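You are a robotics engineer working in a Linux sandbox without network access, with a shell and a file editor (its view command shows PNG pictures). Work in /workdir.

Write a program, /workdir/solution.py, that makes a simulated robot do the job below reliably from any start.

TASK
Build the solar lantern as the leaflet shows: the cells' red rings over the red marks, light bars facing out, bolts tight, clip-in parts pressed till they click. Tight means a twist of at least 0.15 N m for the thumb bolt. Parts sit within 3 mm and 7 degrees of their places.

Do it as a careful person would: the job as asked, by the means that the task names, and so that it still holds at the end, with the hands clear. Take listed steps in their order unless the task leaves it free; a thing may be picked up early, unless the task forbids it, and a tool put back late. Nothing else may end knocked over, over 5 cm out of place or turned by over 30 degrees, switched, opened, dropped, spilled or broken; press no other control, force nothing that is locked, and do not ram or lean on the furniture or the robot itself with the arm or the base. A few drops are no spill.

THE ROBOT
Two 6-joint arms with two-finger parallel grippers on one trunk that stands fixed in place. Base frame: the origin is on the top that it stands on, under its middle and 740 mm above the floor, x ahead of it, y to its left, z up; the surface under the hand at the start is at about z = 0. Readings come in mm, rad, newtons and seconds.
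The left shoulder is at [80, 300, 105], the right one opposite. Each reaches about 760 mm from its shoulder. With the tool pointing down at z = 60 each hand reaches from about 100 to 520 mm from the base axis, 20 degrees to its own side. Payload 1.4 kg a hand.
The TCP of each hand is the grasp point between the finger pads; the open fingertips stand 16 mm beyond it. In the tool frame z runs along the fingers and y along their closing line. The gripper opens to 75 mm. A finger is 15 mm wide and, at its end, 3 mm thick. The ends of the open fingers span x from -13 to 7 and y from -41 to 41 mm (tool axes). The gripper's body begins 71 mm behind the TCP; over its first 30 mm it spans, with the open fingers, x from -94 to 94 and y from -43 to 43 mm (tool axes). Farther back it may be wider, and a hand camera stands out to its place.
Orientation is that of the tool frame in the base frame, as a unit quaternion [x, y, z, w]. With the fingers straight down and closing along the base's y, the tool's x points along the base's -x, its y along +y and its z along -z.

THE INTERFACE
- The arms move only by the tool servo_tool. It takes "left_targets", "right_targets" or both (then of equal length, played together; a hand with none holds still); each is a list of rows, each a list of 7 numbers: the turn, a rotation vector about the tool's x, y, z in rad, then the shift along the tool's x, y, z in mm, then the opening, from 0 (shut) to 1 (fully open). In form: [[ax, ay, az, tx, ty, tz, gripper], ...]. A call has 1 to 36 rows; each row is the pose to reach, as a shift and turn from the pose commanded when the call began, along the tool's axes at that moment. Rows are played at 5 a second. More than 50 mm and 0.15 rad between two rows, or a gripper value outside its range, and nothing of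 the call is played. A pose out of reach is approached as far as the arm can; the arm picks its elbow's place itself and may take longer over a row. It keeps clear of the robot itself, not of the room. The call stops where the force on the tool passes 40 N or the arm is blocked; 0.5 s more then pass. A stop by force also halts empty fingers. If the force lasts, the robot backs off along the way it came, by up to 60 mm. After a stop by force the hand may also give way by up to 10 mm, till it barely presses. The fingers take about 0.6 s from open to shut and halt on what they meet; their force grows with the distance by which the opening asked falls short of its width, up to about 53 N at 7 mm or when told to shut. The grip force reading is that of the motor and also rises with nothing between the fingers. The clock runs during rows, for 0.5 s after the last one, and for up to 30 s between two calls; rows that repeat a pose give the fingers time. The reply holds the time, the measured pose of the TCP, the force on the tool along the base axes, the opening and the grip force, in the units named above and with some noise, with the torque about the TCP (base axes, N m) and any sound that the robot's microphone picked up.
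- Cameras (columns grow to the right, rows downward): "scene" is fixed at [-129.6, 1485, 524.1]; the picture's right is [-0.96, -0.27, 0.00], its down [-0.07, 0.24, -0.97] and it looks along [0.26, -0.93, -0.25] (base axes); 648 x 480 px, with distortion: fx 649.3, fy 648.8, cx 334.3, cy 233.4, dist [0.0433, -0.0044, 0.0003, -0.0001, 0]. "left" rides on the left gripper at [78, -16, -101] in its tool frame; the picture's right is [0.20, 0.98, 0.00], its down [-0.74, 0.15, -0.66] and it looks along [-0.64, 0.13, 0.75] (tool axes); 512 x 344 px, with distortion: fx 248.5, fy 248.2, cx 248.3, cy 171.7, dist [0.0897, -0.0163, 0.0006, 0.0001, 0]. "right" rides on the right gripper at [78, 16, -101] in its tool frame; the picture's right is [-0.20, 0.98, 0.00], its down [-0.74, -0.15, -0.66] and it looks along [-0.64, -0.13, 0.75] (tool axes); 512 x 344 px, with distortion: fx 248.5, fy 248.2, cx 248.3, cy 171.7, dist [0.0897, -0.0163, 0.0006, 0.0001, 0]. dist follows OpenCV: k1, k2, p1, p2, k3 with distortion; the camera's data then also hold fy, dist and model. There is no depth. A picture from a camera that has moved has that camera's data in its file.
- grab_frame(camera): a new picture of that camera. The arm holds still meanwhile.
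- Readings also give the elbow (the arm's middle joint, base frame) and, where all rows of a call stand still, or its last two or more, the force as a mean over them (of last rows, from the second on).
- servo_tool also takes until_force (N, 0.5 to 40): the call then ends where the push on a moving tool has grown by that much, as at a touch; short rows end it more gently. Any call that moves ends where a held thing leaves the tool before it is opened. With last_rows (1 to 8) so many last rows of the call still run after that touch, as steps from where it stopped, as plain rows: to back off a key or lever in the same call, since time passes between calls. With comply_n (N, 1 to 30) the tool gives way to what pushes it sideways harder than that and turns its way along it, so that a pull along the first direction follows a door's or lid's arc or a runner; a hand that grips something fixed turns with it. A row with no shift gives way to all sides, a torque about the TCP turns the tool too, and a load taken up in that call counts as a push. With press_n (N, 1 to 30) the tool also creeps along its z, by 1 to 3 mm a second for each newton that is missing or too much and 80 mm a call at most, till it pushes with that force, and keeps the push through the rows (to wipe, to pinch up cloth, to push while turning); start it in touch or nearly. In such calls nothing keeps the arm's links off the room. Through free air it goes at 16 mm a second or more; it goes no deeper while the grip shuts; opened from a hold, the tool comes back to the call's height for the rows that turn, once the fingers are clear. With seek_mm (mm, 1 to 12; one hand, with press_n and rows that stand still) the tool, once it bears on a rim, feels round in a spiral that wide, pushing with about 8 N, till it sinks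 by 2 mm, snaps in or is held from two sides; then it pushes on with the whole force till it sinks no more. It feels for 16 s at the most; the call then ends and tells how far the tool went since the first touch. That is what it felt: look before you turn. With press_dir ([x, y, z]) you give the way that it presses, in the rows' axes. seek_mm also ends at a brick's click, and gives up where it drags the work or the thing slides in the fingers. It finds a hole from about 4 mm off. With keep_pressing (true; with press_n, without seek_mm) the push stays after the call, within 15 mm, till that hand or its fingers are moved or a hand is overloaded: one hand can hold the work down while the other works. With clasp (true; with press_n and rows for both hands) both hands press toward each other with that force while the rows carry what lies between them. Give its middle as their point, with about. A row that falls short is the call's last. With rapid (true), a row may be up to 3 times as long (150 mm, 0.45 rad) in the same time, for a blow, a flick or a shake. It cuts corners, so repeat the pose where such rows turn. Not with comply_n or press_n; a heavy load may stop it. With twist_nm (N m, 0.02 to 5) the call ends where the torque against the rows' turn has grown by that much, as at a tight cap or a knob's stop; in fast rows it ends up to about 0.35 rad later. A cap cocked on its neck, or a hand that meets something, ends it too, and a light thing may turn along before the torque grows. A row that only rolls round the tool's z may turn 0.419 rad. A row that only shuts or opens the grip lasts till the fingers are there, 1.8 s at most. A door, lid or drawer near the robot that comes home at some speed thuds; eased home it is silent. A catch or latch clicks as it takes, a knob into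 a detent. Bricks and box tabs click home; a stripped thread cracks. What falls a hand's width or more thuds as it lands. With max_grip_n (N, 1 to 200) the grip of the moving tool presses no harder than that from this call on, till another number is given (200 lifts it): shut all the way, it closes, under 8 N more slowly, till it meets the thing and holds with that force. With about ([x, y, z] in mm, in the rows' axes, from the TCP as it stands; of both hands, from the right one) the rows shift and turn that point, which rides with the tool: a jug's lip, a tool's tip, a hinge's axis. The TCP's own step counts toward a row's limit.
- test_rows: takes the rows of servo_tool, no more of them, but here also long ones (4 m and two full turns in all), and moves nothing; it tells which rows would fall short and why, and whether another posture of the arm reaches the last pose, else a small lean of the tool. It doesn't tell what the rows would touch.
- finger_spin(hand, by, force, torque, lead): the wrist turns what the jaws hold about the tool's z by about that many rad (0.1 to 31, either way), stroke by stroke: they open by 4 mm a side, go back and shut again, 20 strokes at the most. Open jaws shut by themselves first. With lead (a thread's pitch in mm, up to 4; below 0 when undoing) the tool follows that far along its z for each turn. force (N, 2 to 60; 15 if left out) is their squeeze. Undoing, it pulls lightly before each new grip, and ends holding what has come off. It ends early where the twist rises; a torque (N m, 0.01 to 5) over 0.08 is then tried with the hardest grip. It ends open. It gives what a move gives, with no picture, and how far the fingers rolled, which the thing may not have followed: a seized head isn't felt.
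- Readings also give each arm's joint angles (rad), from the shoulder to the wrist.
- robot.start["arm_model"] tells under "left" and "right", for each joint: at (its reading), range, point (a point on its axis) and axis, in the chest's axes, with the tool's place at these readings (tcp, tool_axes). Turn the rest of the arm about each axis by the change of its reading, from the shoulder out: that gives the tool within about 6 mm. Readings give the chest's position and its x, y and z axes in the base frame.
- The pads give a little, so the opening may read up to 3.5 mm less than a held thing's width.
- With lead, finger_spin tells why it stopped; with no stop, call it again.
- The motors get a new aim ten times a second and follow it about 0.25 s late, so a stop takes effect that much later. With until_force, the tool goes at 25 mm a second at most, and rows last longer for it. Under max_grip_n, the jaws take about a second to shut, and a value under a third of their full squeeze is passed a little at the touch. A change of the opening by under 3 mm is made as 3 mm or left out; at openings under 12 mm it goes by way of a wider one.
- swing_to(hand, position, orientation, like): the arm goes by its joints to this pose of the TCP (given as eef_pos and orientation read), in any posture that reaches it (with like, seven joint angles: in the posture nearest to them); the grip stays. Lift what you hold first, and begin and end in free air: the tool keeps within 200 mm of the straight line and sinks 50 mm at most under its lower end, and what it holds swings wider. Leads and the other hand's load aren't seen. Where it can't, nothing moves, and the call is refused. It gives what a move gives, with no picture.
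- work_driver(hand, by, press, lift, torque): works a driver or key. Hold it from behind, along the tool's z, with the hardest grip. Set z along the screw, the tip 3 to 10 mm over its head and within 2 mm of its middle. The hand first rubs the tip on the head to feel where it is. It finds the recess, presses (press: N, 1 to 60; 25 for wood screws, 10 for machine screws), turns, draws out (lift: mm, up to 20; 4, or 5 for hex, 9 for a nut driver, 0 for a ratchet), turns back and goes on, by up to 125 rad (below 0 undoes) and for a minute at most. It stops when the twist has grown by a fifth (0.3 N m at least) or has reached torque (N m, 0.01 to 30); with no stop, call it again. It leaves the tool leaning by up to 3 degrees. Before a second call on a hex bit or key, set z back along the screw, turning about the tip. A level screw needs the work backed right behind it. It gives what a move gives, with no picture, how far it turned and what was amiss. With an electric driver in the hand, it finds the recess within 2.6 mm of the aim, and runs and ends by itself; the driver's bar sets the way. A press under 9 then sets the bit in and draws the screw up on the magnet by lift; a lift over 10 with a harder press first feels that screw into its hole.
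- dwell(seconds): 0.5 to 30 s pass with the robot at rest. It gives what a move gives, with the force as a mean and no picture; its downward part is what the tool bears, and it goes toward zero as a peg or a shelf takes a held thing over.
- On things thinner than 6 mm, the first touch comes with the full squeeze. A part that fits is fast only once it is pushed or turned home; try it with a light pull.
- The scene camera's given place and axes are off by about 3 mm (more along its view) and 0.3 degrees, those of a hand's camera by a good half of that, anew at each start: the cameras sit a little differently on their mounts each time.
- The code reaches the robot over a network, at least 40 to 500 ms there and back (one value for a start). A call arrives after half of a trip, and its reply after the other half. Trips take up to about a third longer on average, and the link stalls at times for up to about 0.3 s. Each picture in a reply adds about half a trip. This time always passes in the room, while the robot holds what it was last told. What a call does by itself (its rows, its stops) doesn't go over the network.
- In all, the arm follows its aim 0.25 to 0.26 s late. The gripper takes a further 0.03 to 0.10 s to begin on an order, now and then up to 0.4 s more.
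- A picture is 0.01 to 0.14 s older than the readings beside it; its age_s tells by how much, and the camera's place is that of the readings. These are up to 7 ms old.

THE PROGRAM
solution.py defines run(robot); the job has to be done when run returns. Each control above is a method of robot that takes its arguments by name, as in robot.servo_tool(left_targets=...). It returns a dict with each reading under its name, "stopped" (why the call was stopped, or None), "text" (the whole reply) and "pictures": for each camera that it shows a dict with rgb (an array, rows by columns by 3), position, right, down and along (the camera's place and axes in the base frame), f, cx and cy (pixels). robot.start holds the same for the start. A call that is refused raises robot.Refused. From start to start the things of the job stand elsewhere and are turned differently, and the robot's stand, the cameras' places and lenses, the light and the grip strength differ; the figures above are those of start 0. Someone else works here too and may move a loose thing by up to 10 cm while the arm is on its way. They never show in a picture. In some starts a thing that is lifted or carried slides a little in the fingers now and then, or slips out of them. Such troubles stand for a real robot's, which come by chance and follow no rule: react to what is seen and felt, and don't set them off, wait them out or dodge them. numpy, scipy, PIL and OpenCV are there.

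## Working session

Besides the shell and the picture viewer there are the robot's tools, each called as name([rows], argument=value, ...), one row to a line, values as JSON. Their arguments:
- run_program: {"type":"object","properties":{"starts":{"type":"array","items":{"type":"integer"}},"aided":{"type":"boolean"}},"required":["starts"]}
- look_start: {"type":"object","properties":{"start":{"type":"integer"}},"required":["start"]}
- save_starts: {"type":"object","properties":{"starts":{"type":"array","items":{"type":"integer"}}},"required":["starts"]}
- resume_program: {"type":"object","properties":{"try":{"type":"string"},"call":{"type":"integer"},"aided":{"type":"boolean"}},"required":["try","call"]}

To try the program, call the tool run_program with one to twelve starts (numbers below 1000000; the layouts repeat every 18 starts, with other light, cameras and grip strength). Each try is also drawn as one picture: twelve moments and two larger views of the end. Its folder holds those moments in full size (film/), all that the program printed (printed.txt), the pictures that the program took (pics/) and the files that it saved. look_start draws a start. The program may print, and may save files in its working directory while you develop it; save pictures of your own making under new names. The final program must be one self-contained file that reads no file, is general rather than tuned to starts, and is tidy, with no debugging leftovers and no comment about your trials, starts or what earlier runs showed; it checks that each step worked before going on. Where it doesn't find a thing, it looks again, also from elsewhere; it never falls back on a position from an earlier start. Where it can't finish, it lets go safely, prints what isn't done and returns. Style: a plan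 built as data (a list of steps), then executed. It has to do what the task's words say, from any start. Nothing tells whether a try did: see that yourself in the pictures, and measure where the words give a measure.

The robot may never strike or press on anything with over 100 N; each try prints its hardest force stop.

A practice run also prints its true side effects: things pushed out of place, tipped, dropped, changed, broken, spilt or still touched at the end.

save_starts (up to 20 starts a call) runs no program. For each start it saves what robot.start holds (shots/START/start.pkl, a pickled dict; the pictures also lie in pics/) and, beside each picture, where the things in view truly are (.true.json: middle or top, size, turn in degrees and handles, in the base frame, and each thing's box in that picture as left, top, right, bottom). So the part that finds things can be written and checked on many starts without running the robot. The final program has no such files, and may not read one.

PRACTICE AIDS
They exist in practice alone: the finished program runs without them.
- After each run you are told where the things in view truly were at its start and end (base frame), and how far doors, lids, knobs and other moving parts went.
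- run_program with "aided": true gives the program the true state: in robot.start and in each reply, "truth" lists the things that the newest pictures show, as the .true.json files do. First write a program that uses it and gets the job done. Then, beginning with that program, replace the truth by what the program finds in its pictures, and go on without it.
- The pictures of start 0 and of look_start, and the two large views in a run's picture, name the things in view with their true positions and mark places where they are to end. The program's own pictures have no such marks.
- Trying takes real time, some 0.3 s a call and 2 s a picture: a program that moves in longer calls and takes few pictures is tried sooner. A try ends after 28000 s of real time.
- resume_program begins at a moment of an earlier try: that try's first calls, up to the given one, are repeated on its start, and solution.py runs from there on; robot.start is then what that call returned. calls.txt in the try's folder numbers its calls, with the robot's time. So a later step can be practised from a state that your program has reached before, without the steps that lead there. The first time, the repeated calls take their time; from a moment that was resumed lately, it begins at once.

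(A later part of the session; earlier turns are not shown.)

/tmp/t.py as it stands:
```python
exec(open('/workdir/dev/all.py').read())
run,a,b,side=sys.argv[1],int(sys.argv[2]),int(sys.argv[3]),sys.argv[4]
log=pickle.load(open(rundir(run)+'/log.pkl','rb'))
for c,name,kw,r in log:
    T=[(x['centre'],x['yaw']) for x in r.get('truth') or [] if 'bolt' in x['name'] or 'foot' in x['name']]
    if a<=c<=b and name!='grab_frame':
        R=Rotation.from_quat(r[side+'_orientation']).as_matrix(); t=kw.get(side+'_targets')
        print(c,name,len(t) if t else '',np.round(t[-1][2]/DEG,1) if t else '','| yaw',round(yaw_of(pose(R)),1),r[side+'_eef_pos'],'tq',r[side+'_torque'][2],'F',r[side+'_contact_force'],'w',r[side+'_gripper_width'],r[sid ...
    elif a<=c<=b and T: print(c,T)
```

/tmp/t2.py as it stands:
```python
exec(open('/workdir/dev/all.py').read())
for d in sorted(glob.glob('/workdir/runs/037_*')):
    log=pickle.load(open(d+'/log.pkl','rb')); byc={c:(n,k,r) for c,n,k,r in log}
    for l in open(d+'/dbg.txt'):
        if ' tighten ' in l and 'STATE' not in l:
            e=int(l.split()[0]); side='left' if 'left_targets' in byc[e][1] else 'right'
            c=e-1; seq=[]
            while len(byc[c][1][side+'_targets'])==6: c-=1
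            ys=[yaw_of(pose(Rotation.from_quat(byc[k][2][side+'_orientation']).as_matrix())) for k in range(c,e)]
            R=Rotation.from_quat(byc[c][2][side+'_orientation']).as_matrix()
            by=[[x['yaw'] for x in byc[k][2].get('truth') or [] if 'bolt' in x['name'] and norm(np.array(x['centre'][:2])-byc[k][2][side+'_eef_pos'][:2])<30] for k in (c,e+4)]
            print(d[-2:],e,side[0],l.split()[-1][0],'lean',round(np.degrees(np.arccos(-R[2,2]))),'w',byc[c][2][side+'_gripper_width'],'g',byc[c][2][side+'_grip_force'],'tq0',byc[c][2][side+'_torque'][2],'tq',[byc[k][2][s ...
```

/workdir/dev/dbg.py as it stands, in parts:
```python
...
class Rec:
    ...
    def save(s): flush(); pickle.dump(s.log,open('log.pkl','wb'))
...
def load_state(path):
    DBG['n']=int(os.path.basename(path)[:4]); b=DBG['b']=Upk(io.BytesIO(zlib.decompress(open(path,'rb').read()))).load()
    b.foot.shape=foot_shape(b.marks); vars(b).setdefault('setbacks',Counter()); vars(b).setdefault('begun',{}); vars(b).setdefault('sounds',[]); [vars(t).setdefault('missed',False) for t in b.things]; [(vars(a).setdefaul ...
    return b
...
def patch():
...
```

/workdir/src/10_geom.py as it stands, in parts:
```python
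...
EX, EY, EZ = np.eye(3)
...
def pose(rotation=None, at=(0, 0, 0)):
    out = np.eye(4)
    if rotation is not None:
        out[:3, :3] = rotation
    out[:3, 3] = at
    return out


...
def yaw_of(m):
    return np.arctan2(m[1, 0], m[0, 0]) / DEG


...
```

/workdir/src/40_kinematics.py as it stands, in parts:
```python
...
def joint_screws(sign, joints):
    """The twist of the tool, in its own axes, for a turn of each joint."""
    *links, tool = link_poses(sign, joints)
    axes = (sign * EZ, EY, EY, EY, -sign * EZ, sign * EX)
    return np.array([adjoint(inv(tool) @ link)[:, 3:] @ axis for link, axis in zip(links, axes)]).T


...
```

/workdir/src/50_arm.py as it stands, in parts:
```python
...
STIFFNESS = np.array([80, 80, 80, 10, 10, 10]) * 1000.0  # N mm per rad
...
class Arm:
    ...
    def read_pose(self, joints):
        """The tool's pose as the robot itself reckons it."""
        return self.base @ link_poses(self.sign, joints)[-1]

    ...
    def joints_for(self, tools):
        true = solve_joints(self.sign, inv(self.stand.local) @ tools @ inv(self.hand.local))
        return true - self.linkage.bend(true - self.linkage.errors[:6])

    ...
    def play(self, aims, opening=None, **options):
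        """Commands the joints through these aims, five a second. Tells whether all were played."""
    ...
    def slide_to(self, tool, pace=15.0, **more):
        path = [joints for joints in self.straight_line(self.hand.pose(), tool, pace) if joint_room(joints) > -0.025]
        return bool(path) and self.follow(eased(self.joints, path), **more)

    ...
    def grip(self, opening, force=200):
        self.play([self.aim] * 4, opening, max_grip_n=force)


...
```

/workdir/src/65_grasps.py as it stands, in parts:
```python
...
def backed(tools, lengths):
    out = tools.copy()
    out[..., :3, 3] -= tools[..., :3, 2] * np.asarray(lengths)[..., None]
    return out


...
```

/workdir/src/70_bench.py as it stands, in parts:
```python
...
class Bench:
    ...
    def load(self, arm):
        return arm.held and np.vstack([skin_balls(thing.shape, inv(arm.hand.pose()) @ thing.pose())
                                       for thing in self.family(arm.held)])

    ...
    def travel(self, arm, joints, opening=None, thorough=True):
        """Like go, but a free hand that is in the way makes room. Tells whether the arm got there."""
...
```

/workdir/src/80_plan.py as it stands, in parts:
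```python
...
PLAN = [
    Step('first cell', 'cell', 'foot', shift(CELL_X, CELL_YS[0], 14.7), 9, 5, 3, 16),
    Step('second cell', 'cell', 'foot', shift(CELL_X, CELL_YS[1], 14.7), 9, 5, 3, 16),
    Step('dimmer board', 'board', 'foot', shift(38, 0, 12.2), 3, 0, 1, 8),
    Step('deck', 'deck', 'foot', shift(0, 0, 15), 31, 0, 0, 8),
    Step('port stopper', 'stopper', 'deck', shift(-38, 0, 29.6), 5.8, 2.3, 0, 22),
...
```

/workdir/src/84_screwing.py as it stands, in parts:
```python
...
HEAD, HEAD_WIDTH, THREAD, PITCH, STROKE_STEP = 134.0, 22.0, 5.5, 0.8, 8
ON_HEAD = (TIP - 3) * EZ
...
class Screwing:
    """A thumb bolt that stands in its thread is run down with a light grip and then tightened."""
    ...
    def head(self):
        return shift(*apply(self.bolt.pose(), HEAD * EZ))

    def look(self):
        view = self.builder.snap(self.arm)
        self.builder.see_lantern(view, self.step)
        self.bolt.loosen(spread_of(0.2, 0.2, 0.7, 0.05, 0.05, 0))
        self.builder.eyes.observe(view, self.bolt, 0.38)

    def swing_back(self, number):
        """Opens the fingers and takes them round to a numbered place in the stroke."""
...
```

```bash
cd /workdir; python3 /tmp/t2.py; ls runs/037_start66/st | tr '\n' ' '; grep -n "STATE\|tighten" runs/037_start66/dbg.txt | tail -22; cat dev/dbg.py
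```

```text
55 861 r T lean 14 w 20.5 g 45.1 tq0 0.02 tq [0.15, 0.24] dyaw [0.4 0.3] [[], []]
55 1012 l T lean 22 w 20.7 g 44.6 tq0 -0.03 tq [0.16, 0.15] dyaw [0.4 0.9] [[], []]
56 798 l F lean 9 w 20.5 g 45.4 tq0 0.01 tq [0.21, 0.21, 0.25, 0.2, 0.21, 0.21, 0.22, 0.19] dyaw [0.4 0.2 0.2 0.4 0.2 0.4 0.1 0.2] [[], []]
56 819 l F lean 9 w 20.4 g 45.9 tq0 0.05 tq [0.2, 0.19, 0.21, 0.2, 0.2, 0.24, 0.23, 0.24] dyaw [0.2 0.3 0.1 0.3 0.2 0.4 0.2 0.2] [[], []]
56 834 l T lean 9 w 20.3 g 45.5 tq0 0.06 tq [0.2, 0.24] dyaw [0.2 0.2] [[], []]
56 958 r T lean 25 w 20.3 g 44.5 tq0 -0.03 tq [0.17, 0.16] dyaw [0.3 0.5] [[], []]
59 901 r T lean 6 w 20.4 g 40.2 tq0 0.0 tq [0.1, 0.08, 0.11, 0.15, 0.17, 0.17, 0.18, 0.16] dyaw [1.4 1.5 1.5 0.7 0.7 0.7 0.6 0.6] [[], []]
59 998 r T lean 2 w 20.4 g 40.7 tq0 0.04 tq [0.13, 0.15] dyaw [0.6 0.6] [[], []]
60 858 r T lean 12 w 20.7 g 45.5 tq0 0.01 tq [0.26, 0.18, 0.23, 0.22, 0.21, 0.18] dyaw [0.4 0.5 0.4 0.2 0.6 0.2] [[], []]
60 995 r T lean 16 w 20.5 g 45.7 tq0 0.0 tq [0.2, 0.25, 0.21, 0.21] dyaw [0.2 0.2 0.5 0.4] [[], []]
61 812 l T lean 6 w 20.6 g 43.8 tq0 0.04 tq [0.17, 0.21, 0.25] dyaw [1.3 0.9 0.8] [[], []]
61 923 l T lean 15 w 20.3 g 43.4 tq0 0.01 tq [0.25, 0.27] dyaw [0.2 0.1] [[], []]
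62 824 r F lean 6 w 20.5 g 40.5 tq0 -0.08 tq [0.12, 0.13, 0.13, 0.11, 0.06, 0.03, 0.09, 0.1] dyaw [1.1 0.9 1.2 1.2 1.3 1.8 1.5 1.5] [[], []]
62 844 r F lean 6 w 20.7 g 40.8 tq0 0.02 tq [0.17, 0.1, 0.11, 0.08, 0.1, 0.07, 0.11, 0.15] dyaw [1.1 0.9 1.4 1.1 1.5 1.2 1.5 1. ] [[], []]
62 864 r F lean 6 w 20.7 g 40.3 tq0 -0.03 tq [0.19, 0.17, 0.18, 0.16, 0.14, 0.12, 0.1, 0.1] dyaw [1.  1.  0.7 0.7 1.1 1.1 1.3 1.3] [[], []]
62 897 r F lean 6 w 20.7 g 39.9 tq0 0.03 tq [0.24, 0.21, 0.17, 0.15, 0.17, 0.13, 0.14, 0.12] dyaw [0.9 0.9 0.7 0.9 1.1 1.2 1.5 1. ] [[], []]
62 918 r F lean 6 w 20.7 g 40.3 tq0 0.01 tq [0.23, 0.19, 0.19, 0.21, 0.16, 0.13, 0.1, 0.14] dyaw [0.9 0.6 0.7 0.9 0.7 0.9 1.2 1.4] [[], []]
62 932 r T lean 6 w 20.7 g 40.5 tq0 -0.01 tq [0.21, 0.2] dyaw [0.4 0.6] [[], []]
62 1036 r T lean 5 w 20.2 g 40.4 tq0 0.01 tq [0.12, 0.12, 0.2, 0.16, 0.16, 0.16, 0.19] dyaw [1.3 1.4 1.1 0.6 0.7 0.3 0.4] [[], []]
64 801 r T lean 24 w 20.2 g 43.7 tq0 0.04 tq [0.14, 0.11, 0.13] dyaw [1.  0.9 0.7] [[], []]
64 905 l F lean 9 w 20.5 g 43.9 tq0 -0.01 tq [0.0, 0.01, 0.04, 0.03, 0.08, 0.04, 0.04, 0.06] dyaw [1.8 1.6 1.7 1.4 1.6 1.4 1.4 1.3] [[], []]
64 942 l T lean 9 w 20.2 g 43.4 tq0 0.0 tq [0.07, 0.22, 0.21, 0.27, 0.19, 0.2, 0.19] dyaw [1.5 0.4 0.6 0.4 0.5 0.5 0.4] [[], []]
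66 724 r T lean 5 w 20.1 g 41.6 tq0 -0.01 tq [0.25, 0.17, 0.17] dyaw [0.5 0.7 0.7] [[], []]
66 826 r T lean 4 w 20.1 g 42.1 tq0 -0.02 tq [0.16, 0.14] dyaw [0.4 0.4] [[], []]
68 754 r T lean 5 w 20.7 g 42.7 tq0 0.01 tq [0.14, 0.21, 0.19] dyaw [0.5 0.4 0.3] [[], []]
68 866 r F lean 5 w 20.7 g 42.3 tq0 -0.04 tq [0.12, 0.15, 0.16, 0.11, 0.08, 0.09, 0.12, 0.14] dyaw [0.9 1.  1.  1.1 1.3 1.  1.3 1. ] [[], []]
68 883 r T lean 5 w 20.7 g 43.0 tq0 -0.04 tq [0.17, 0.17, 0.22, 0.15] dyaw [0.7 0.2 0.6 0.3] [[], []]
71 848 r T lean 8 w 20.2 g 44.0 tq0 0.0 tq [0.2, 0.16, 0.17, 0.15, 0.17, 0.28, 0.17, 0.19] dyaw [1.1 1.1 0.9 0.9 0.6 1.  0.8 0.6] [[], []]
71 951 r T lean 3 w 20.2 g 44.4 tq0 0.03 tq [0.2, 0.17] dyaw [1.  0.7] [[], []]
0036.pkl 0052.pkl 0090.pkl 0135.pkl 0160.pkl 0191.pkl 0238.pkl 0270.pkl 0295.pkl 0320.pkl 0345.pkl 0372.pkl 0399.pkl 0431.pkl 0457.pkl 0479.pkl 0506.pkl 0536.pkl 0577.pkl 0624.pkl 0727.pkl 0829.pkl 0869.pkl 0898.pkl 82:160 STATE before deck t=686 cpu=124 mb=399
100:191 STATE before port stopper t=751 cpu=133 mb=399
130:238 STATE before dimmer knob t=884 cpu=156 mb=399
151:270 STATE before lamp core t=946 cpu=163 mb=399
167:295 STATE before light bar 1 t=1005 cpu=172 mb=399
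182:320 STATE before light bar 2 t=1058 cpu=180 mb=399
197:345 STATE before light bar 3 t=1096 cpu=188 mb=399
212:372 STATE before light bar 4 t=1137 cpu=197 mb=399
227:399 STATE before globe t=1180 cpu=204 mb=399
242:431 STATE before mirror disc t=1230 cpu=211 mb=399
257:457 STATE before pillar 1 t=1282 cpu=221 mb=399
272:479 STATE before pillar 2 t=1321 cpu=229 mb=399
289:506 STATE before roof t=1360 cpu=234 mb=399
309:536 STATE before thumb bolt 1 t=1416 cpu=240 mb=399
324:577 STATE before thumb bolt 2 t=1499 cpu=246 mb=399
341:624 STATE before tightening thumb bolt 1 t=1603 cpu=252 mb=399
378:724 tighten True
379:727 STATE before tightening thumb bolt 2 t=1957 cpu=265 mb=399
414:826 tighten True
415:829 STATE before solar panel t=2344 cpu=278 mb=399
434:869 STATE before handle t=2417 cpu=285 mb=399
449:898 STATE end t=2464 cpu=289 mb=399
import pickle,os,io,time,zlib,traceback
np.set_printoptions(precision=1,suppress=True,linewidth=200)
DBG={'n':0,'robot':None,'t0':time.time(),'seen':[],'b':None,'mute':0,'truth':{}}
def fmt(x):
    if isinstance(x,np.ndarray): return str(x).replace('  ',' ').replace('[ ','[')
    if isinstance(x,(float,np.floating)): return f'{x:.2f}'
    if isinstance(x,(list,tuple)) and not hasattr(x,'_fields'): return '['+' '.join(map(fmt,x))+']'
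    if isinstance(x,Move):
        f=lambda o:f'lean {np.degrees(np.arccos(min(1,-o.tool[2,2]))):.0f} x{o.extra:.0f} o{o.opening:.0f} c{o.cost:.1f}' if o else '-'
        return f'{x.arm.side} c{x.cost:.1f} w{x.width:.0f} | {f(x.pick)} | {f(x.place)}'
    if isinstance(x,Thing): return x.kind
    if isinstance(x,Arm): return x.side
    return str(x)
def twd(m): t=twist_of(m); return np.r_[t[:3],t[3:]/DEG]
def now(): return DBG['robot'].count+DBG['n'] if DBG['robot'] else 0
def dbg(tag,*a):
    flush()
    with open('dbg.txt','a') as f: print(now(),tag,*map(fmt,a),file=f)
def flush():
    seen,DBG['seen']=DBG['seen'],[]; b=DBG['b']
    for view in dict.fromkeys(s[0] for s in seen):
        own=[s for s in seen if s[0] is view]; things=[s[1] for s in own]; os.makedirs('ov',exist_ok=True)
        pickle.dump(dict(arm=view.arm.side,cam=own[-1][4],width=view.width,hand=own[-1][5],other=view.other_hand_state,pic=view.call,
            things=[(t.kind,p,t in things,None) for t,p in own[-1][6]],doubts=[(s[1].kind,s[7],s[8]) for s in own],
            lens=(view.picture.focal,view.picture.centre,view.picture.dist),last=own[-1][9]),open(f'ov/{view.call:04d}_{view.arm.side[0]}_{now()-view.call}.pkl','wb'))
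        with open('dbg.txt','a') as f: print(view.call,'see',view.arm.side[0],'; '.join(f"{s[1].kind} {fmt(s[2])}"+(f" {fmt(s[3])}" if s[3] is not None and (norm(s[3][:3])>0.9 or norm(s[3][3:])>1.5) else '') for s in own),file=f)
class Rec:
    "logs every call"
    def __init__(s,robot): s.r=robot; s.start=robot.start; s.Refused=robot.Refused; s.log=[]; s.count=0; DBG['robot']=s; s.note(robot.start)
    def note(s,r):
        if r.get('truth'): DBG['truth']=r['truth']
    def __getattr__(s,name):
        if name.startswith('__'): raise AttributeError(name)
        f=getattr(s.r,name)
        def g(**kw):
            flush(); s.count+=1
            try: r=f(**kw)
            except s.Refused as e: s.log.append((now(),name,kw,{'refused':str(e)})); dbg('REFUSED',name,e); raise
            s.log.append((now(),name,kw,{k:v for k,v in r.items() if k!='pictures'})); s.note(r)
            x=[l for l in r['text'].split('\n') if l and not l.startswith(('time','left_','right_','chest','stops so far')) and 'joints allow' not in l]
            if x and name!='grab_frame': dbg('#',' | '.join(x)[:300])
            return r
        return g
    def save(s): flush(); pickle.dump(s.log,open('log.pkl','wb'))
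class Pk(pickle.Pickler):
    def persistent_id(s,o):
        if isinstance(o,Rec): return ('robot',0)
        if isinstance(o,type) and globals().get(o.__name__) is o and o.__module__==Rec.__module__: return ('g',o.__name__)
        if isinstance(o,Shape):
            for k,v in SHAPES.items():
                if v is o: return ('shape',k)
        if isinstance(o,Looks):
            for k,v in LOOKS.items():
                if v is o: return ('looks',k)
        if isinstance(o,np.ndarray) and o.shape==GRID_SIZE: return ('none',0)
class Upk(pickle.Unpickler):
    def persistent_load(s,p): return DBG['robot'] if p[0]=='robot' else globals()[p[1]] if p[0]=='g' else SHAPES[p[1]] if p[0]=='shape' else LOOKS[p[1]] if p[0]=='looks' else None
def keep_state(b,tag):
    os.makedirs('st',exist_ok=True); f=io.BytesIO(); Pk(f).dump(b); open(f'st/{now():04d}.pkl','wb').write(zlib.compress(f.getvalue(),1))
    dbg('STATE',tag,f"t={time.time()-DBG['t0']:.0f} cpu={time.process_time():.0f} mb={__import__('resource').getrusage(0).ru_maxrss//1024}")
def load_state(path):
    DBG['n']=int(os.path.basename(path)[:4]); b=DBG['b']=Upk(io.BytesIO(zlib.decompress(open(path,'rb').read()))).load()
    b.foot.shape=foot_shape(b.marks); vars(b).setdefault('setbacks',Counter()); vars(b).setdefault('begun',{}); vars(b).setdefault('sounds',[]); [vars(t).setdefault('missed',False) for t in b.things]; [(vars(a).setdefault('sounds',b.sounds),vars(a).setdefault('motors',a.joints)) for a in b.arms]
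    return b
def wrap_(owner,name,pre=None,post=None,mute=False):
    f=getattr(owner,name); static=isinstance(vars(owner).get(name),staticmethod)
    def g(*a,**k):
        c=pre and pre(*a,**k); DBG['mute']+=mute
        try: r=f(*a,**k)
        finally: DBG['mute']-=mute
        if post: post(c,r,*a,**k)
        return r
    setattr(owner,name,staticmethod(g) if static else g)
def true_of(thing):
    "truth beside belief, relative to the true foot"
    b=DBG['b']; T=DBG['truth']; key={'bolt':'thumb bolt'}.get(thing.kind,thing.kind)
    xs=[x for x in T if key in x['name'].split() or x['name'].endswith(key)]; xs=[x for x in xs if x['name'].endswith('rack')==thing.kind.endswith('rack')]
    if not xs: return 'no truth'
    x=min(xs,key=lambda x:norm(np.array(x['centre'])-thing.middle())); f=[x for x in T if x['name'].endswith('foot')]
    out=f"true {x['centre']} yaw {x['yaw']} tilt {x.get('tilt')} (belief {fmt(thing.middle())} {yaw_of(thing.pose()):.0f})"
    if f and thing is not b.foot: out+=f" on foot {fmt(apply(inv(shift(*f[0]['centre'][:2])@rot_z(f[0]['yaw'])),x['centre']))}"
    return out
def patch():
    def view_post(c,r,s,arm,data): s.call=now(); s.other_hand_state=arm.other.hand.pose(),arm.other.width
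    wrap_(View,'__init__',None,view_post)
    def ob_pre(s,view,thing,*a,**k): cam=view.camera(); return inv(cam)@thing.pose(),s.belief.doubt(thing,view.arm.camera)
    def ob_post(c,r,s,view,thing,*a,**k):
        if r is None or DBG['mute']: return
        cam=view.camera(); mid=shift(*thing.shape.middle)
        DBG['seen'].append((view,thing,r,twd(inv(c[0]@mid)@inv(cam)@thing.pose()@mid),cam,view.arm.hand.pose(),[(t,t.pose()) for t in s.things if t.known or t is thing],c[0],c[1],thing.pose()))
    wrap_(Eyes,'observe',ob_pre,ob_post)
    wrap_(Setback,'__init__',lambda s,*a:dbg('SETBACK',*a)); wrap_(Trouble,'__init__',lambda s,*a:dbg('TROUBLE',*a))
    wrap_(Bench,'find',None,lambda c,r,s,v,t,anyhow:(r or len(v)>5) and dbg('find',t,r,true_of(t) if r else '',t.pose()[2,:3] if r and anyhow else '') ,mute=True)
    wrap_(Eyes,'reconsider',mute=True)
    wrap_(View,'lacks',None,lambda c,r,s,t:r and not t.missed and dbg('MISSED',t,true_of(t)))
    wrap_(Bench,'locate',lambda s,t:dbg('LOCATE',t,t.last_seen,true_of(t)))
    wrap_(Bench,'read_details',None,lambda c,r,s,v,t:(r or t.kind in('deck','cell','bar','foot') and abs(t.lead)<0.1) and dbg('lead',t,t.lead,r,s.marks if t.kind=='foot' else ''))
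    wrap_(Bench,'travel',None,lambda c,r,s,arm,*a,**k:r or dbg('NO TRAVEL',arm))
    wrap_(Bench,'view_of',None,lambda c,r,s,arm,*a,**k:r or dbg('no view',arm))
    wrap_(Builder,'attempt',lambda s,name,*a:keep_state(s,'before '+name))
    wrap_(Builder,'relay',lambda s,p,st,direct:dbg('relay',p,direct),lambda c,r,*a,**k:r or dbg('NO RELAY'))
    wrap_(Hands,'hand_over',lambda s,g,t,place=None:dbg('hand over',g,len(t.cost),place is not None),lambda c,r,*a:r or dbg('NO HANDOVER'))
    wrap_(Builder,'shove',None,lambda c,r,s,p:(r or p.kind!='foot') and dbg('shove',p,r))
    wrap_(Builder,'plan_giving',None,lambda c,r,*a:dbg('giving',r))
    wrap_(Builder,'put_aside',lambda s,arm:dbg('put aside',arm,arm.held))
    wrap_(Builder,'lay_down',lambda s,m:dbg('lay down',m,m.place.tool[:3,3]))
    wrap_(Hands,'take',lambda s,p,m:dbg('take',p,m,true_of(p)),lambda c,r,s,p,m:dbg('held',f'w {m.arm.width:.1f}',true_of(p)))
    wrap_(Hands,'push',lambda arm,f,*a:arm.hand.pose(),lambda c,r,arm,f,*a:dbg('push',f,arm.hand.pose()[:3,3]-c[:3,3]))
    wrap_(Hands,'poke',lambda s,p,f:dbg('poke',f))
    wrap_(Fitting,'learn_height',lambda s,h:s.part.local,lambda c,r,s,h:dbg('felt',twd(inv(c)@s.part.local)))
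    wrap_(Fitting,'insert',lambda s:dbg('insert','doubt',s.doubt()))
    wrap_(Fitting,'lower',None,lambda c,r,s,aside,low:dbg('peck',np.array(aside),'->',twd(inv(s.goal())@s.part.pose()),'lowest',float(low)))
    wrap_(Fitting,'release',lambda s:dbg('release',twd(inv(s.goal())@s.part.pose())),lambda c,r,s:s.clicked() and dbg('clicked'))
    wrap_(Fitting,'misfit',None,lambda c,r,s:dbg('misfit',r,'click' if s.clicked() else '',true_of(s.part)))
    wrap_(Screwing,'__init__',None,lambda c,r,s,*a:dbg('screw',s.arm,len(s.tools),f'lean {np.degrees(np.arccos(-s.tools[0][2,2])):.0f}'))
    wrap_(Screwing,'sweep',None,lambda c,r,s:dbg('sweep',r,f'w {s.arm.width:.1f} head {s.head()[2,3]:.1f}',true_of(s.bolt).split('(')[0]))
    wrap_(Screwing,'tighten',None,lambda c,r,s:dbg('tighten',r))
```

```bash
cd /workdir; sed -n 341,379p runs/037_start66/dbg.txt | cut -c1-170; python3 /tmp/t.py 37:66 708 727 right; cat src/80_plan.py; python3 - <<'E'
import pickle
log=pickle.load(open('/workdir/runs/037_start66/log.pkl','rb'))
for c,n,k,r in log:
    if c==722: print(k); print(r['text']); print(r.keys())
E
```

```text
624 STATE before tightening thumb bolt 1 t=1603 cpu=252 mb=399
624 screw right 19 lean 5
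627 see r foot 0.58 [-0.8 0.2 0.4 -0.1 -0. -0. ]; deck 0.85; roof 0.87 [-0.7 0. -0.7 -0.1 -0.1 0.1]; bolt 0.83 [0.7 0.4 -1.4 -0.1 0.3 0.2]
630 see r foot 0.78; deck 0.94; roof 0.82; bolt 0.84
633 sweep True w 20.9 head 145.1 no truth
636 see r foot 0.71; deck 0.93; roof 0.84; bolt 0.81
638 sweep True w 20.5 head 144.5 no truth
641 see r foot 0.70; deck 0.94; roof 0.83; bolt 0.83
644 sweep True w 20.5 head 144.2 no truth
647 see r foot 0.77; deck 0.93; roof 0.82; bolt 0.81
649 sweep True w 20.9 head 143.6 no truth
652 see r foot 0.76; deck 0.94; roof 0.85; bolt 0.85
654 sweep True w 20.9 head 143.0 no truth
657 see r foot 0.69; deck 0.93; roof 0.86; bolt 0.86
659 sweep True w 20.9 head 142.6 no truth
662 see r foot 0.71; deck 0.93; roof 0.84; bolt 0.85
664 sweep True w 20.5 head 142.0 no truth
667 see r foot 0.82; deck 0.93; roof 0.83; bolt 0.84
670 sweep True w 20.5 head 141.6 no truth
673 see r foot 0.65; deck 0.94; roof 0.83; bolt 0.83
675 sweep True w 20.9 head 141.2 no truth
678 see r foot 0.65; deck 0.93; roof 0.84; bolt 0.85
680 sweep True w 20.9 head 140.8 no truth
683 see r foot 0.74; deck 0.94; roof 0.83; bolt 0.78
685 sweep True w 20.5 head 140.4 no truth
688 see r foot 0.86; deck 0.94; roof 0.83; bolt 0.80
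690 sweep True w 20.5 head 140.0 no truth
693 see r foot 0.65; deck 0.94; roof 0.83; bolt 0.76
696 sweep True w 20.9 head 139.7 no truth
699 see r foot 0.82; deck 0.93; roof 0.83; bolt 0.77
702 sweep True w 20.9 head 139.4 no truth
705 see r foot 0.71; deck 0.94; roof 0.83; bolt 0.73
708 sweep True w 20.9 head 139.2 no truth
711 see r foot 0.74; deck 0.93; roof 0.84; bolt 0.80
714 # stopped in row 21 (right hand): the torque grew by the amount asked; the commanded pose is now the measured one
714 sweep False w 20.9 head 138.9 no truth
718 see r foot 0.58; deck 0.81 [0.4 -0.7 0.9 0.3 0.1 -0.2]; roof 0.84 [0.3 -0.9 -0.9 0.2 0.1 0.1]; bolt 0.66 [1.  0.6 0.7 -0.1 0.1 -0. ]
724 tighten True
727 STATE before tightening thumb bolt 2 t=1957 cpu=265 mb=399
708 servo_tool 25 144.9 | yaw 173.4 [174.2, -100.0, 152.8] tq 0.1 F [1.5, 1.3, 3.9] w 20.9 9.6 None [([225.0, -116.0, 10.0], -19.0)]
709 servo_tool 4 0.0 | yaw 173.5 [173.8, -100.1, 153.5] tq -0.03 F [-0.4, -0.1, -0.5] w 30.8 0.0 None [([225.0, -116.0, 10.0], -19.0)]
710 servo_tool 25 -144.7 | yaw -43.3 [175.8, -97.6, 156.3] tq 0.01 F [1.2, 1.4, 0.4] w 30.8 0.0 None [([225.0, -116.0, 10.0], -19.0)]
711 [([225.0, -116.0, 10.0], -19.0)]
712 servo_tool 2 0.5 | yaw -43.2 [174.4, -98.2, 156.2] tq -0.03 F [1.9, 2.2, 1.9] w 30.8 0.1 None [([225.0, -116.0, 10.0], -19.0)]
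713 servo_tool 4 0.0 | yaw -43.2 [173.9, -97.4, 156.4] tq -0.01 F [1.6, 1.1, 0.9] w 20.5 9.9 None [([225.0, -116.0, 10.0], -19.0)]
714 servo_tool 25 144.2 | yaw -151.9 [173.4, -100.3, 153.4] tq -0.08 F [-0.2, 0.1, -0.3] w 20.9 10.8 STOP [([225.0, -116.0, 10.0], -19.0)]
715 servo_tool 4 0.0 | yaw -151.9 [173.9, -100.7, 153.3] tq -0.06 F [0.4, -0.7, -1.1] w 30.8 0.1 None [([225.0, -116.0, 10.0], -19.0)]
716 swing_to   | yaw -151.9 [173.8, -100.7, 153.4] tq 0.03 F [-0.1, -0.3, -0.5] w 30.8 0.0 None [([225.0, -116.0, 10.0], -19.0)]
717 servo_tool 12 -60.9 | yaw -91.3 [173.4, -98.2, 155.8] tq -0.03 F [1.4, 1.5, 1.5] w 30.8 0.1 None [([225.0, -116.0, 10.0], -19.0)]
718 [([225.0, -116.0, 10.0], -19.0)]
719 servo_tool 2 0.3 | yaw -91.2 [173.5, -99.0, 156.4] tq -0.03 F [-0.8, -2.3, -2.1] w 30.8 0.0 None [([225.0, -116.0, 10.0], -19.0)]
720 servo_tool 4 0.0 | yaw -91.2 [175.2, -98.6, 156.3] tq -0.01 F [-0.3, -1.1, 0.2] w 20.1 41.6 None [([225.0, -116.0, 10.0], -18.0)]
721 servo_tool 6 2.7 | yaw -91.7 [175.6, -98.7, 156.2] tq 0.25 F [-0.7, 1.5, -0.5] w 20.1 42.6 None [([225.0, -116.0, 10.0], -18.0)]
722 servo_tool 6 0.4 | yaw -92.4 [175.5, -98.7, 156.2] tq 0.17 F [1.4, 0.0, 1.8] w 20.1 41.7 None [([225.0, -117.0, 10.0], -19.0)]
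723 servo_tool 6 0.9 | yaw -93.1 [175.5, -98.8, 156.1] tq 0.17 F [1.4, 1.4, 5.0] w 20.1 41.6 None [([225.0, -117.0, 10.0], -19.0)]
724 servo_tool 2 -1.8 | yaw -92.9 [175.0, -98.5, 156.2] tq 0.03 F [0.2, 0.1, 1.1] w 20.1 42.1 None [([225.0, -117.0, 10.0], -19.0)]
725 servo_tool 1 -0.2 | yaw -92.9 [175.0, -98.5, 156.2] tq 0.01 F [0.6, 0.1, 2.5] w 20.1 41.6 None [([225.0, -117.0, 10.0], -19.0)]
726 servo_tool 4 0.0 | yaw -92.9 [175.0, -98.5, 156.2] tq 0.0 F [-0.1, 0.4, 0.6] w 34.2 0.1 None [([225.0, -117.0, 10.0], -19.0)]
727 servo_tool 4 -0.3 | yaw -92.9 [175.9, -100.0, 171.8] tq -0.02 F [-2.3, -1.5, -1.4] w 34.2 0.0 None [([225.0, -117.0, 10.0], -19.0)]
# ---------------------------------------------------------------- the plan

# seat: the part's pose in the foot's frame. entry, clip: the heights over the seat at which it first meets what takes it
# and at which its clip stops it. drop: how far over the seat it may be let go. press: the push that sends it home, in N.
Step = namedtuple('Step', 'name kind host seat entry clip drop press')
# twist: in N m, with room for the joints' friction.
Tighten = namedtuple('Tighten', 'name host twist')
PLAN = [
    Step('first cell', 'cell', 'foot', shift(CELL_X, CELL_YS[0], 14.7), 9, 5, 3, 16),
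    Step('second cell', 'cell', 'foot', shift(CELL_X, CELL_YS[1], 14.7), 9, 5, 3, 16),
    Step('dimmer board', 'board', 'foot', shift(38, 0, 12.2), 3, 0, 1, 8),
    Step('deck', 'deck', 'foot', shift(0, 0, 15), 31, 0, 0, 8),
    Step('port stopper', 'stopper', 'deck', shift(-38, 0, 29.6), 5.8, 2.3, 0, 22),
    Step('dimmer knob', 'knob', 'deck', shift(38, 0, 36.5), 9.7, 2, 0, 22),
    Step('lamp core', 'core', 'deck', shift(0, 0, 39.7), 14.3, 0, 0, 8),
    *[Step(f'light bar {k + 1}', 'bar', 'lamp core', rot_z(90 * k) @ shift(0, -11.05, 44), 33.7, 0, 22, 0) for k in range(4)],
    Step('globe', 'globe', 'deck', shift(0, 0, 35.4), 60.6, 0, 0, 0),
    Step('mirror disc', 'disc', 'globe', shift(0, 0, 100.4), 9, 0, 4, 0),
    *[Step(f'pillar {k + 1}', 'pillar', 'deck', shift(x, 0, 35.4), 7.7, 0, 0, 0) for k, x in enumerate(BOLT_XS)],
    Step('roof', 'roof', 'deck', shift(0, 0, 117.5), 6, 0, 0, 8),
    *[Step(f'thumb bolt {k + 1}', 'bolt', 'roof', shift(x, 0, 12), 121.5, 0, 0, 0) for k, x in enumerate(BOLT_XS)],
    *[Tighten(f'tightening thumb bolt {k}', f'thumb bolt {k}', 0.3) for k in (1, 2)],
    Step('solar panel', 'panel', 'roof', shift(0, 0, 131.9), 1.6, 1, 5, 22),
    Step('handle', 'handle', 'roof', shift(0, 0, 133.5), 7.6, 2, 3, 22),
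]
{'right_targets': [[-0.0002971102064144737, 0.0016932311555000325, 0.0019059569939742689, 0.03752439630690674, 0.0009490940328191755, 0.6435112807444057, 0.0], [-0.0005913327053360214, 0.003386972261875096, 0.003811312013646271, 0.07665479783253204, 0.0026227776911298406, 1.2868768151419943, 0.0], [-0.0008826675528674354, 0.005081220867298326, 0.005716062257898941, 0.11739073556888968, 0.00502115393894087, 1.9300918375887477, 0.0], [-0.0011711148047430801, 0.006775974519695539, 0.00762020492557721, 0.1597317288309057, 0.008144320651922499, 2.5731515830819376, 0.0], [-0.0011711148047430801, 0.006775974519695539, 0.00762020492557721, 0.1597317288309057, 0.008144320651922499, 2.5731515830819376, 0.0], [-0.0011711148047430801, 0.006775974519695539, 0.00762020492557721, 0.1597317288309057, 0.008144320651922499, 2.5731515830819376, 0.0]]}
time: 1542.3
left_eef_pos: [240.0, 374.6, 198.7]
left_orientation: [-0.232, 0.963, 0.024, 0.137]
left_contact_force: [0.8, -0.3, -1.2]
left_mean force: [0.04, -0.21, -0.17]
left_torque: [0.01, -0.01, 0.05]
left_gripper_width: 0.0
left_grip_force: 30.3
left_joint angles: [-0.407, -0.332, 0.0, 1.791, 1.403, 1.573, 0.065]
left_elbow: [-1.1, 274.0, 355.2]
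right_eef_pos: [175.5, -98.7, 156.2]
right_orientation: [-0.691, 0.721, 0.018, 0.036]
right_contact_force: [1.4, 0.0, 1.8]
right_mean force: [0.91, -0.36, 1.52]
right_torque: [0.06, 0.27, 0.17]
right_gripper_width: 20.1
right_grip_force: 41.7
right_joint angles: [1.119, -0.068, 0.0, 1.758, 1.374, 1.562, -0.408]
right_elbow: [60.9, -298.0, 367.8]
right joints allow a turn about the tool's z of: [2.618, -1.745]
chest position: [0.1, -0.0, 105.0]
chest axes: [[1.0, 0.0, 0.0], [0.0, 1.0, 0.0], [0.0, 0.0, 1.0]]
dict_keys(['stopped', 'text', 'time', 'left_eef_pos', 'left_orientation', 'left_contact_force', 'left_mean force', 'left_torque', 'left_gripper_width', 'left_grip_force', 'left_joint angles', 'left_elbow', 'right_eef_pos', 'right_orientation', 'right_contact_force', 'right_mean force', 'right_torque', 'right_gripper_width', 'right_grip_force', 'right_joint angles', 'right_elbow', "right joints allow a turn about the tool's z of", 'chest position', 'chest axes', 'truth'])
```

```bash
cd /workdir; cat dev/mk.sh; cat > dev/x_tq.py <<'E'
RESUME='/workdir/runs/037_start66/st/0727.pkl'
def run(robot):
    R=Rec(robot); patch()
    try:
        b=load_state(RESUME)
        step=[s for s in PLAN if s.name=='tightening thumb bolt 1'][0]
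        s=Screwing(b,step); arm=s.arm
        def truth(tag):
            r=R.grab_frame(camera='scene')
            print(tag,[(x['name'][-6:],x['centre'],x['yaw']) for x in r['truth'] if 'bolt' in x['name'] or 'foot' in x['name']])
        truth('before')
        middle=s.tools[len(s.tools)//2]
        b.travel(arm,arm.joints_for(backed(s.head()@middle,16)),HEAD_WIDTH+12); s.look(); arm.slide_to(s.head()@middle,5)
        s.swing_back(3)
        arm.grip(0,200)
        down=-EZ@arm.hand.pose()[:3,:3]; screws=joint_screws(arm.sign,arm.joints)
        rates=np.linalg.solve(screws,np.r_[np.cross(ON_HEAD,down),down])
        unit=screws[3:].T@down*1000/STIFFNESS
        y0=yaw_of(arm.read_pose(arm.motors)); a0=arm.aim
        def row(tag):
            r=R.log[-1][3]
            print(tag,'cmd',round(yaw_of(arm.read_pose(a0))-yaw_of(arm.read_pose(arm.aim)),1),'turned',round(y0-yaw_of(arm.read_pose(arm.motors)),1),'tq',r[arm.side+'_torque'][2],'w',arm.width,'F',r[arm.side+'_mean force'],r['stopped'] or '',re.findall('heard.*',r['text']))
        for k in range(36):
            arm.play([arm.aim+unit*0.1]*4); row(k)
            if k%6==5: truth('  ')
        for k in range(14):
            arm.play([arm.aim-unit*0.1]*4); row(-k)
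        truth('end')
    except Exception: print(traceback.format_exc()[-900:])
    finally: R.save()
E
dev/mk.sh dbg x_tq
```

```text
#!/bin/bash
# builds solution.py from src and the given dev files
cd /workdir; python3 - "$@" <<'P'
import glob,sys
open('solution.py','w').write('\n\n'.join(open(f).read() for f in sorted(glob.glob('src/*.py'))+['dev/'+a+'.py' for a in sys.argv[1:]]))
P
python3 -m py_compile solution.py
```

resume_program(try="037_start66", call=727, aided=true)

```text
start 66: the program ran to its end; ended at 1641 s after 65 calls; force stops 0; side effects: ln bolt0 is still touched; picture: runs/038_start66/film.png
truly, at the start (base frame, mm): lantern foot middle [146.0, -64.0, 10.0], turned -12.0 degrees; lantern deck middle [389.0, 233.0, 20.0], turned -93.0 degrees; lamp core middle [191.0, -210.0, 19.0], turned -125.0 degrees; light bar middle [341.0, -167.0, 29.0], turned -111.0 degrees; light bar middle [325.0, -206.0, 29.0], turned -111.0 degrees; light bar middle [310.0, -245.0, 29.0], turned -111.0 degrees; light bar middle [295.0, -285.0, 29.0], turned -111.0 degrees; lantern globe middle [223.0, 29.0, 37.0], turned 175.0 degrees; mirror disc middle [326.0, -69.0, 9.0], turned -158.0 degrees; lantern pillar middle [447.0, -134.0, 54.0], turned -88.0 degrees; lantern pillar middle [448.0, -182.0, 54.0], turned -88.0 degrees; lantern roof middle [499.0, 228.0, 8.0], turned -89.0 degrees; lantern cell middle [218.0, 294.0, 16.0], turned -91.0 degrees; lantern cell middle [254.0, 294.0, 16.0], turned 89.0 degrees; dimmer knob middle [311.0, -5.0, 8.0], turned -97.0 degrees; port stopper middle [402.0, 5.0, 6.0], turned -121.0 degrees
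truly, at the end (base frame, mm): lantern foot middle [221.0, -134.0, 10.0], turned -31.0 degrees; lantern deck middle [221.0, -134.0, 35.0], turned -32.0 degrees; lamp core middle [220.0, -134.0, 59.0], turned 59.0 degrees; light bar middle [226.0, -124.0, 71.0], turned 149.0 degrees; light bar middle [211.0, -128.0, 70.0], turned -121.0 degrees; lantern globe middle [220.0, -134.0, 72.0], turned 125.0 degrees; mirror disc middle [220.0, -134.0, 109.0], turned -135.0 degrees; lantern pillar middle [169.0, -103.0, 79.0], turned -47.0 degrees; lantern pillar middle [271.0, -165.0, 79.0], turned 176.0 degrees; lantern roof middle [219.0, -135.0, 126.0], turned -32.0 degrees; port stopper middle [188.0, -114.0, 37.0], turned 148.0 degrees; thumb bolt middle [169.0, -103.0, 77.0], turned -90.0 degrees; thumb bolt middle [272.0, -166.0, 82.0], turned -63.0 degrees; wide solar panel middle [301.0, 294.0, 22.0], turned -91.0 degrees; lantern handle middle [310.0, 59.0, 7.0], turned 166.0 degrees; light bar holder middle [318.0, -227.0, 9.0], turned -111.0 degrees
 cmd 13.5 turned 12.1 tq 0.09 w 20.1 F [1.31, -0.17, 0.23]  []
21 cmd 14.2 turned 13.0 tq 0.09 w 20.1 F [0.94, -1.81, 0.1]  []
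22 cmd 14.8 turned 13.2 tq 0.1 w 20.1 F [0.76, -1.43, 0.1]  []
23 cmd 15.5 turned 14.0 tq 0.1 w 20.1 F [1.53, -0.21, -0.09]  []
   [('n foot', [224.0, -130.0, 11.0], -30.0), ('b bolt', [171.0, -101.0, 78.0], -89.0), ('b bolt', [275.0, -161.0, 83.0], -62.0)]
24 cmd 16.1 turned 14.6 tq 0.11 w 20.1 F [0.69, -0.99, 0.08]  []
25 cmd 16.8 turned 15.2 tq 0.11 w 20.1 F [1.0, -1.25, 0.22]  []
26 cmd 17.4 turned 15.9 tq 0.1 w 20.1 F [1.02, -1.49, -0.45]  []
27 cmd 18.0 turned 16.4 tq 0.1 w 20.1 F [1.46, -1.35, -0.18]  []
28 cmd 18.7 turned 17.1 tq 0.1 w 20.1 F [1.01, -1.65, -0.06]  []
29 cmd 19.3 turned 17.9 tq 0.06 w 20.1 F [1.16, -1.76, 0.34]  []
   [('n foot', [223.0, -135.0, 11.0], -34.0), ('b bolt', [171.0, -102.0, 78.0], -93.0), ('b bolt', [271.0, -169.0, 84.0], -66.0)]
30 cmd 20.0 turned 18.5 tq 0.07 w 20.1 F [1.55, -0.14, 0.14]  []
31 cmd 20.6 turned 19.0 tq 0.07 w 20.1 F [1.31, -0.66, 0.22]  []
32 cmd 21.3 turned 19.8 tq 0.12 w 20.1 F [1.25, -1.8, 0.04]  []
33 cmd 21.9 turned 20.2 tq 0.15 w 20.1 F [1.5, -1.35, 0.04]  []
34 cmd 22.6 turned 20.9 tq 0.09 w 20.1 F [1.61, -0.62, 0.12]  []
35 cmd 23.2 turned 21.5 tq 0.1 w 20.1 F [1.09, -1.87, -0.09]  []
   [('n foot', [221.0, -139.0, 12.0], -37.0), ('b bolt', [172.0, -103.0, 78.0], -96.0), ('b bolt', [267.0, -176.0, 84.0], -69.0), ('holder', [449.0, -209.0, 16.0], -88.0)]
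0 cmd 22.6 turned 21.5 tq 0.06 w 20.1 F [1.55, -0.81, 0.13]  []
-1 cmd 21.9 turned 21.4 tq 0.04 w 20.1 F [1.6, -0.46, 0.21]  []
-2 cmd 21.3 turned 20.7 tq 0.0 w 20.1 F [1.65, -0.4, 0.09]  []
-3 cmd 20.6 turned 20.4 tq 0.0 w 20.1 F [1.0, -0.59, 0.04]  []
-4 cmd 20.0 turned 19.9 tq 0.0 w 20.1 F [1.9, -0.33, 0.31]  []
-5 cmd 19.3 turned 19.3 tq 0.03 w 20.1 F [1.24, -1.56, 0.26]  []
-6 cmd 18.7 turned 18.7 tq 0.01 w 20.1 F [1.32, -1.72, 0.0]  []
-7 cmd 18.0 turned 17.9 tq 0.01 w 20.1 F [1.46, -1.17, 0.0]  []
-8 cmd 17.4 turned 17.8 tq -0.04 w 20.1 F [1.37, -0.96, 0.32]  []
-9 cmd 16.8 turned 17.7 tq -0.08 w 20.1 F [1.03, -0.86, -0.2]  []
-10 cmd 16.1 turned 16.9 tq 0.0 w 20.1 F [0.79, -0.72, -0.43]  []
-11 cmd 15.5 turned 15.7 tq 0.01 w 20.1 F [1.87, -0.3, 0.18]  []
-12 cmd 14.8 turned 15.6 tq -0.08 w 20.1 F [1.17, 1.15, 0.16]  []
-13 cmd 14.2 turned 15.2 tq -0.06 w 20.1 F [0.82, -0.66, 0.1]  []
end [('n foot', [221.0, -134.0, 10.0], -31.0), ('b bolt', [169.0, -103.0, 77.0], -90.0), ('b bolt', [272.0, -166.0, 82.0], -63.0)]
```

```bash
cd /workdir; head -32 runs/038_start66/printed.txt | cut -c1-200
```

```text
before [('n foot', [225.0, -117.0, 10.0], -19.0), ('b bolt', [168.0, -97.0, 77.0], -78.0), ('b bolt', [282.0, -137.0, 82.0], -51.0)]
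0 cmd 0.6 turned 0.1 tq 0.05 w 20.1 F [1.0, -1.05, 0.17]  []
1 cmd 1.3 turned 0.2 tq 0.11 w 20.1 F [0.67, -0.6, -0.12]  []
2 cmd 1.9 turned 0.6 tq 0.1 w 20.1 F [0.69, -1.14, 0.12]  []
3 cmd 2.6 turned 1.2 tq 0.14 w 20.1 F [0.2, -2.3, 0.52]  []
4 cmd 3.2 turned 1.7 tq 0.13 w 20.1 F [0.77, -1.27, -0.26]  []
5 cmd 3.9 turned 2.1 tq 0.16 w 20.1 F [0.63, -2.27, 0.29]  []
   [('n foot', [225.0, -117.0, 10.0], -19.0), ('b bolt', [168.0, -97.0, 77.0], -78.0), ('b bolt', [282.0, -137.0, 82.0], -51.0)]
6 cmd 4.5 turned 2.4 tq 0.19 w 20.1 F [0.42, -1.35, -0.02]  []
7 cmd 5.2 turned 3.7 tq 0.07 w 20.1 F [0.83, -1.82, 0.01]  []
8 cmd 5.8 turned 4.4 tq 0.12 w 20.1 F [1.16, -0.47, -0.17]  []
9 cmd 6.4 turned 5.2 tq 0.07 w 20.1 F [0.63, -1.94, 0.03]  []
10 cmd 7.1 turned 5.5 tq 0.1 w 20.1 F [0.95, -0.34, 0.31]  []
11 cmd 7.7 turned 6.1 tq 0.1 w 20.1 F [0.46, -1.89, -0.03]  []
   [('n foot', [225.0, -121.0, 10.0], -22.0), ('b bolt', [169.0, -99.0, 77.0], -81.0), ('b bolt', [280.0, -144.0, 82.0], -54.0)]
12 cmd 8.4 turned 6.9 tq 0.11 w 20.1 F [0.67, -1.77, -0.05]  []
13 cmd 9.0 turned 7.6 tq 0.1 w 20.1 F [0.69, -1.08, 0.31]  []
14 cmd 9.7 turned 8.3 tq 0.09 w 20.1 F [1.36, -0.37, 0.02]  []
15 cmd 10.3 turned 8.7 tq 0.09 w 20.1 F [1.12, -1.49, 0.02]  []
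16 cmd 11.0 turned 9.6 tq 0.08 w 20.1 F [1.17, 0.18, 0.06]  []
17 cmd 11.6 turned 10.3 tq 0.07 w 20.1 F [0.74, -2.48, -0.26]  []
   [('n foot', [224.0, -126.0, 11.0], -26.0), ('b bolt', [170.0, -100.0, 77.0], -85.0), ('b bolt', [277.0, -153.0, 83.0], -58.0)]
18 cmd 12.2 turned 10.8 tq 0.11 w 20.1 F [0.63, -1.08, 0.13]  []
19 cmd 12.9 turned 11.5 tq 0.08 w 20.1 F [1.16, 0.13, 0.15]  []
20 cmd 13.5 turned 12.1 tq 0.09 w 20.1 F [1.31, -0.17, 0.23]  []
21 cmd 14.2 turned 13.0 tq 0.09 w 20.1 F [0.94, -1.81, 0.1]  []
22 cmd 14.8 turned 13.2 tq 0.1 w 20.1 F [0.76, -1.43, 0.1]  []
23 cmd 15.5 turned 14.0 tq 0.1 w 20.1 F [1.53, -0.21, -0.09]  []
   [('n foot', [224.0, -130.0, 11.0], -30.0), ('b bolt', [171.0, -101.0, 78.0], -89.0), ('b bolt', [275.0, -161.0, 83.0], -62.0)]
24 cmd 16.1 turned 14.6 tq 0.11 w 20.1 F [0.69, -0.99, 0.08]  []
25 cmd 16.8 turned 15.2 tq 0.11 w 20.1 F [1.0, -1.25, 0.22]  []
26 cmd 17.4 turned 15.9 tq 0.1 w 20.1 F [1.02, -1.49, -0.45]  []
```

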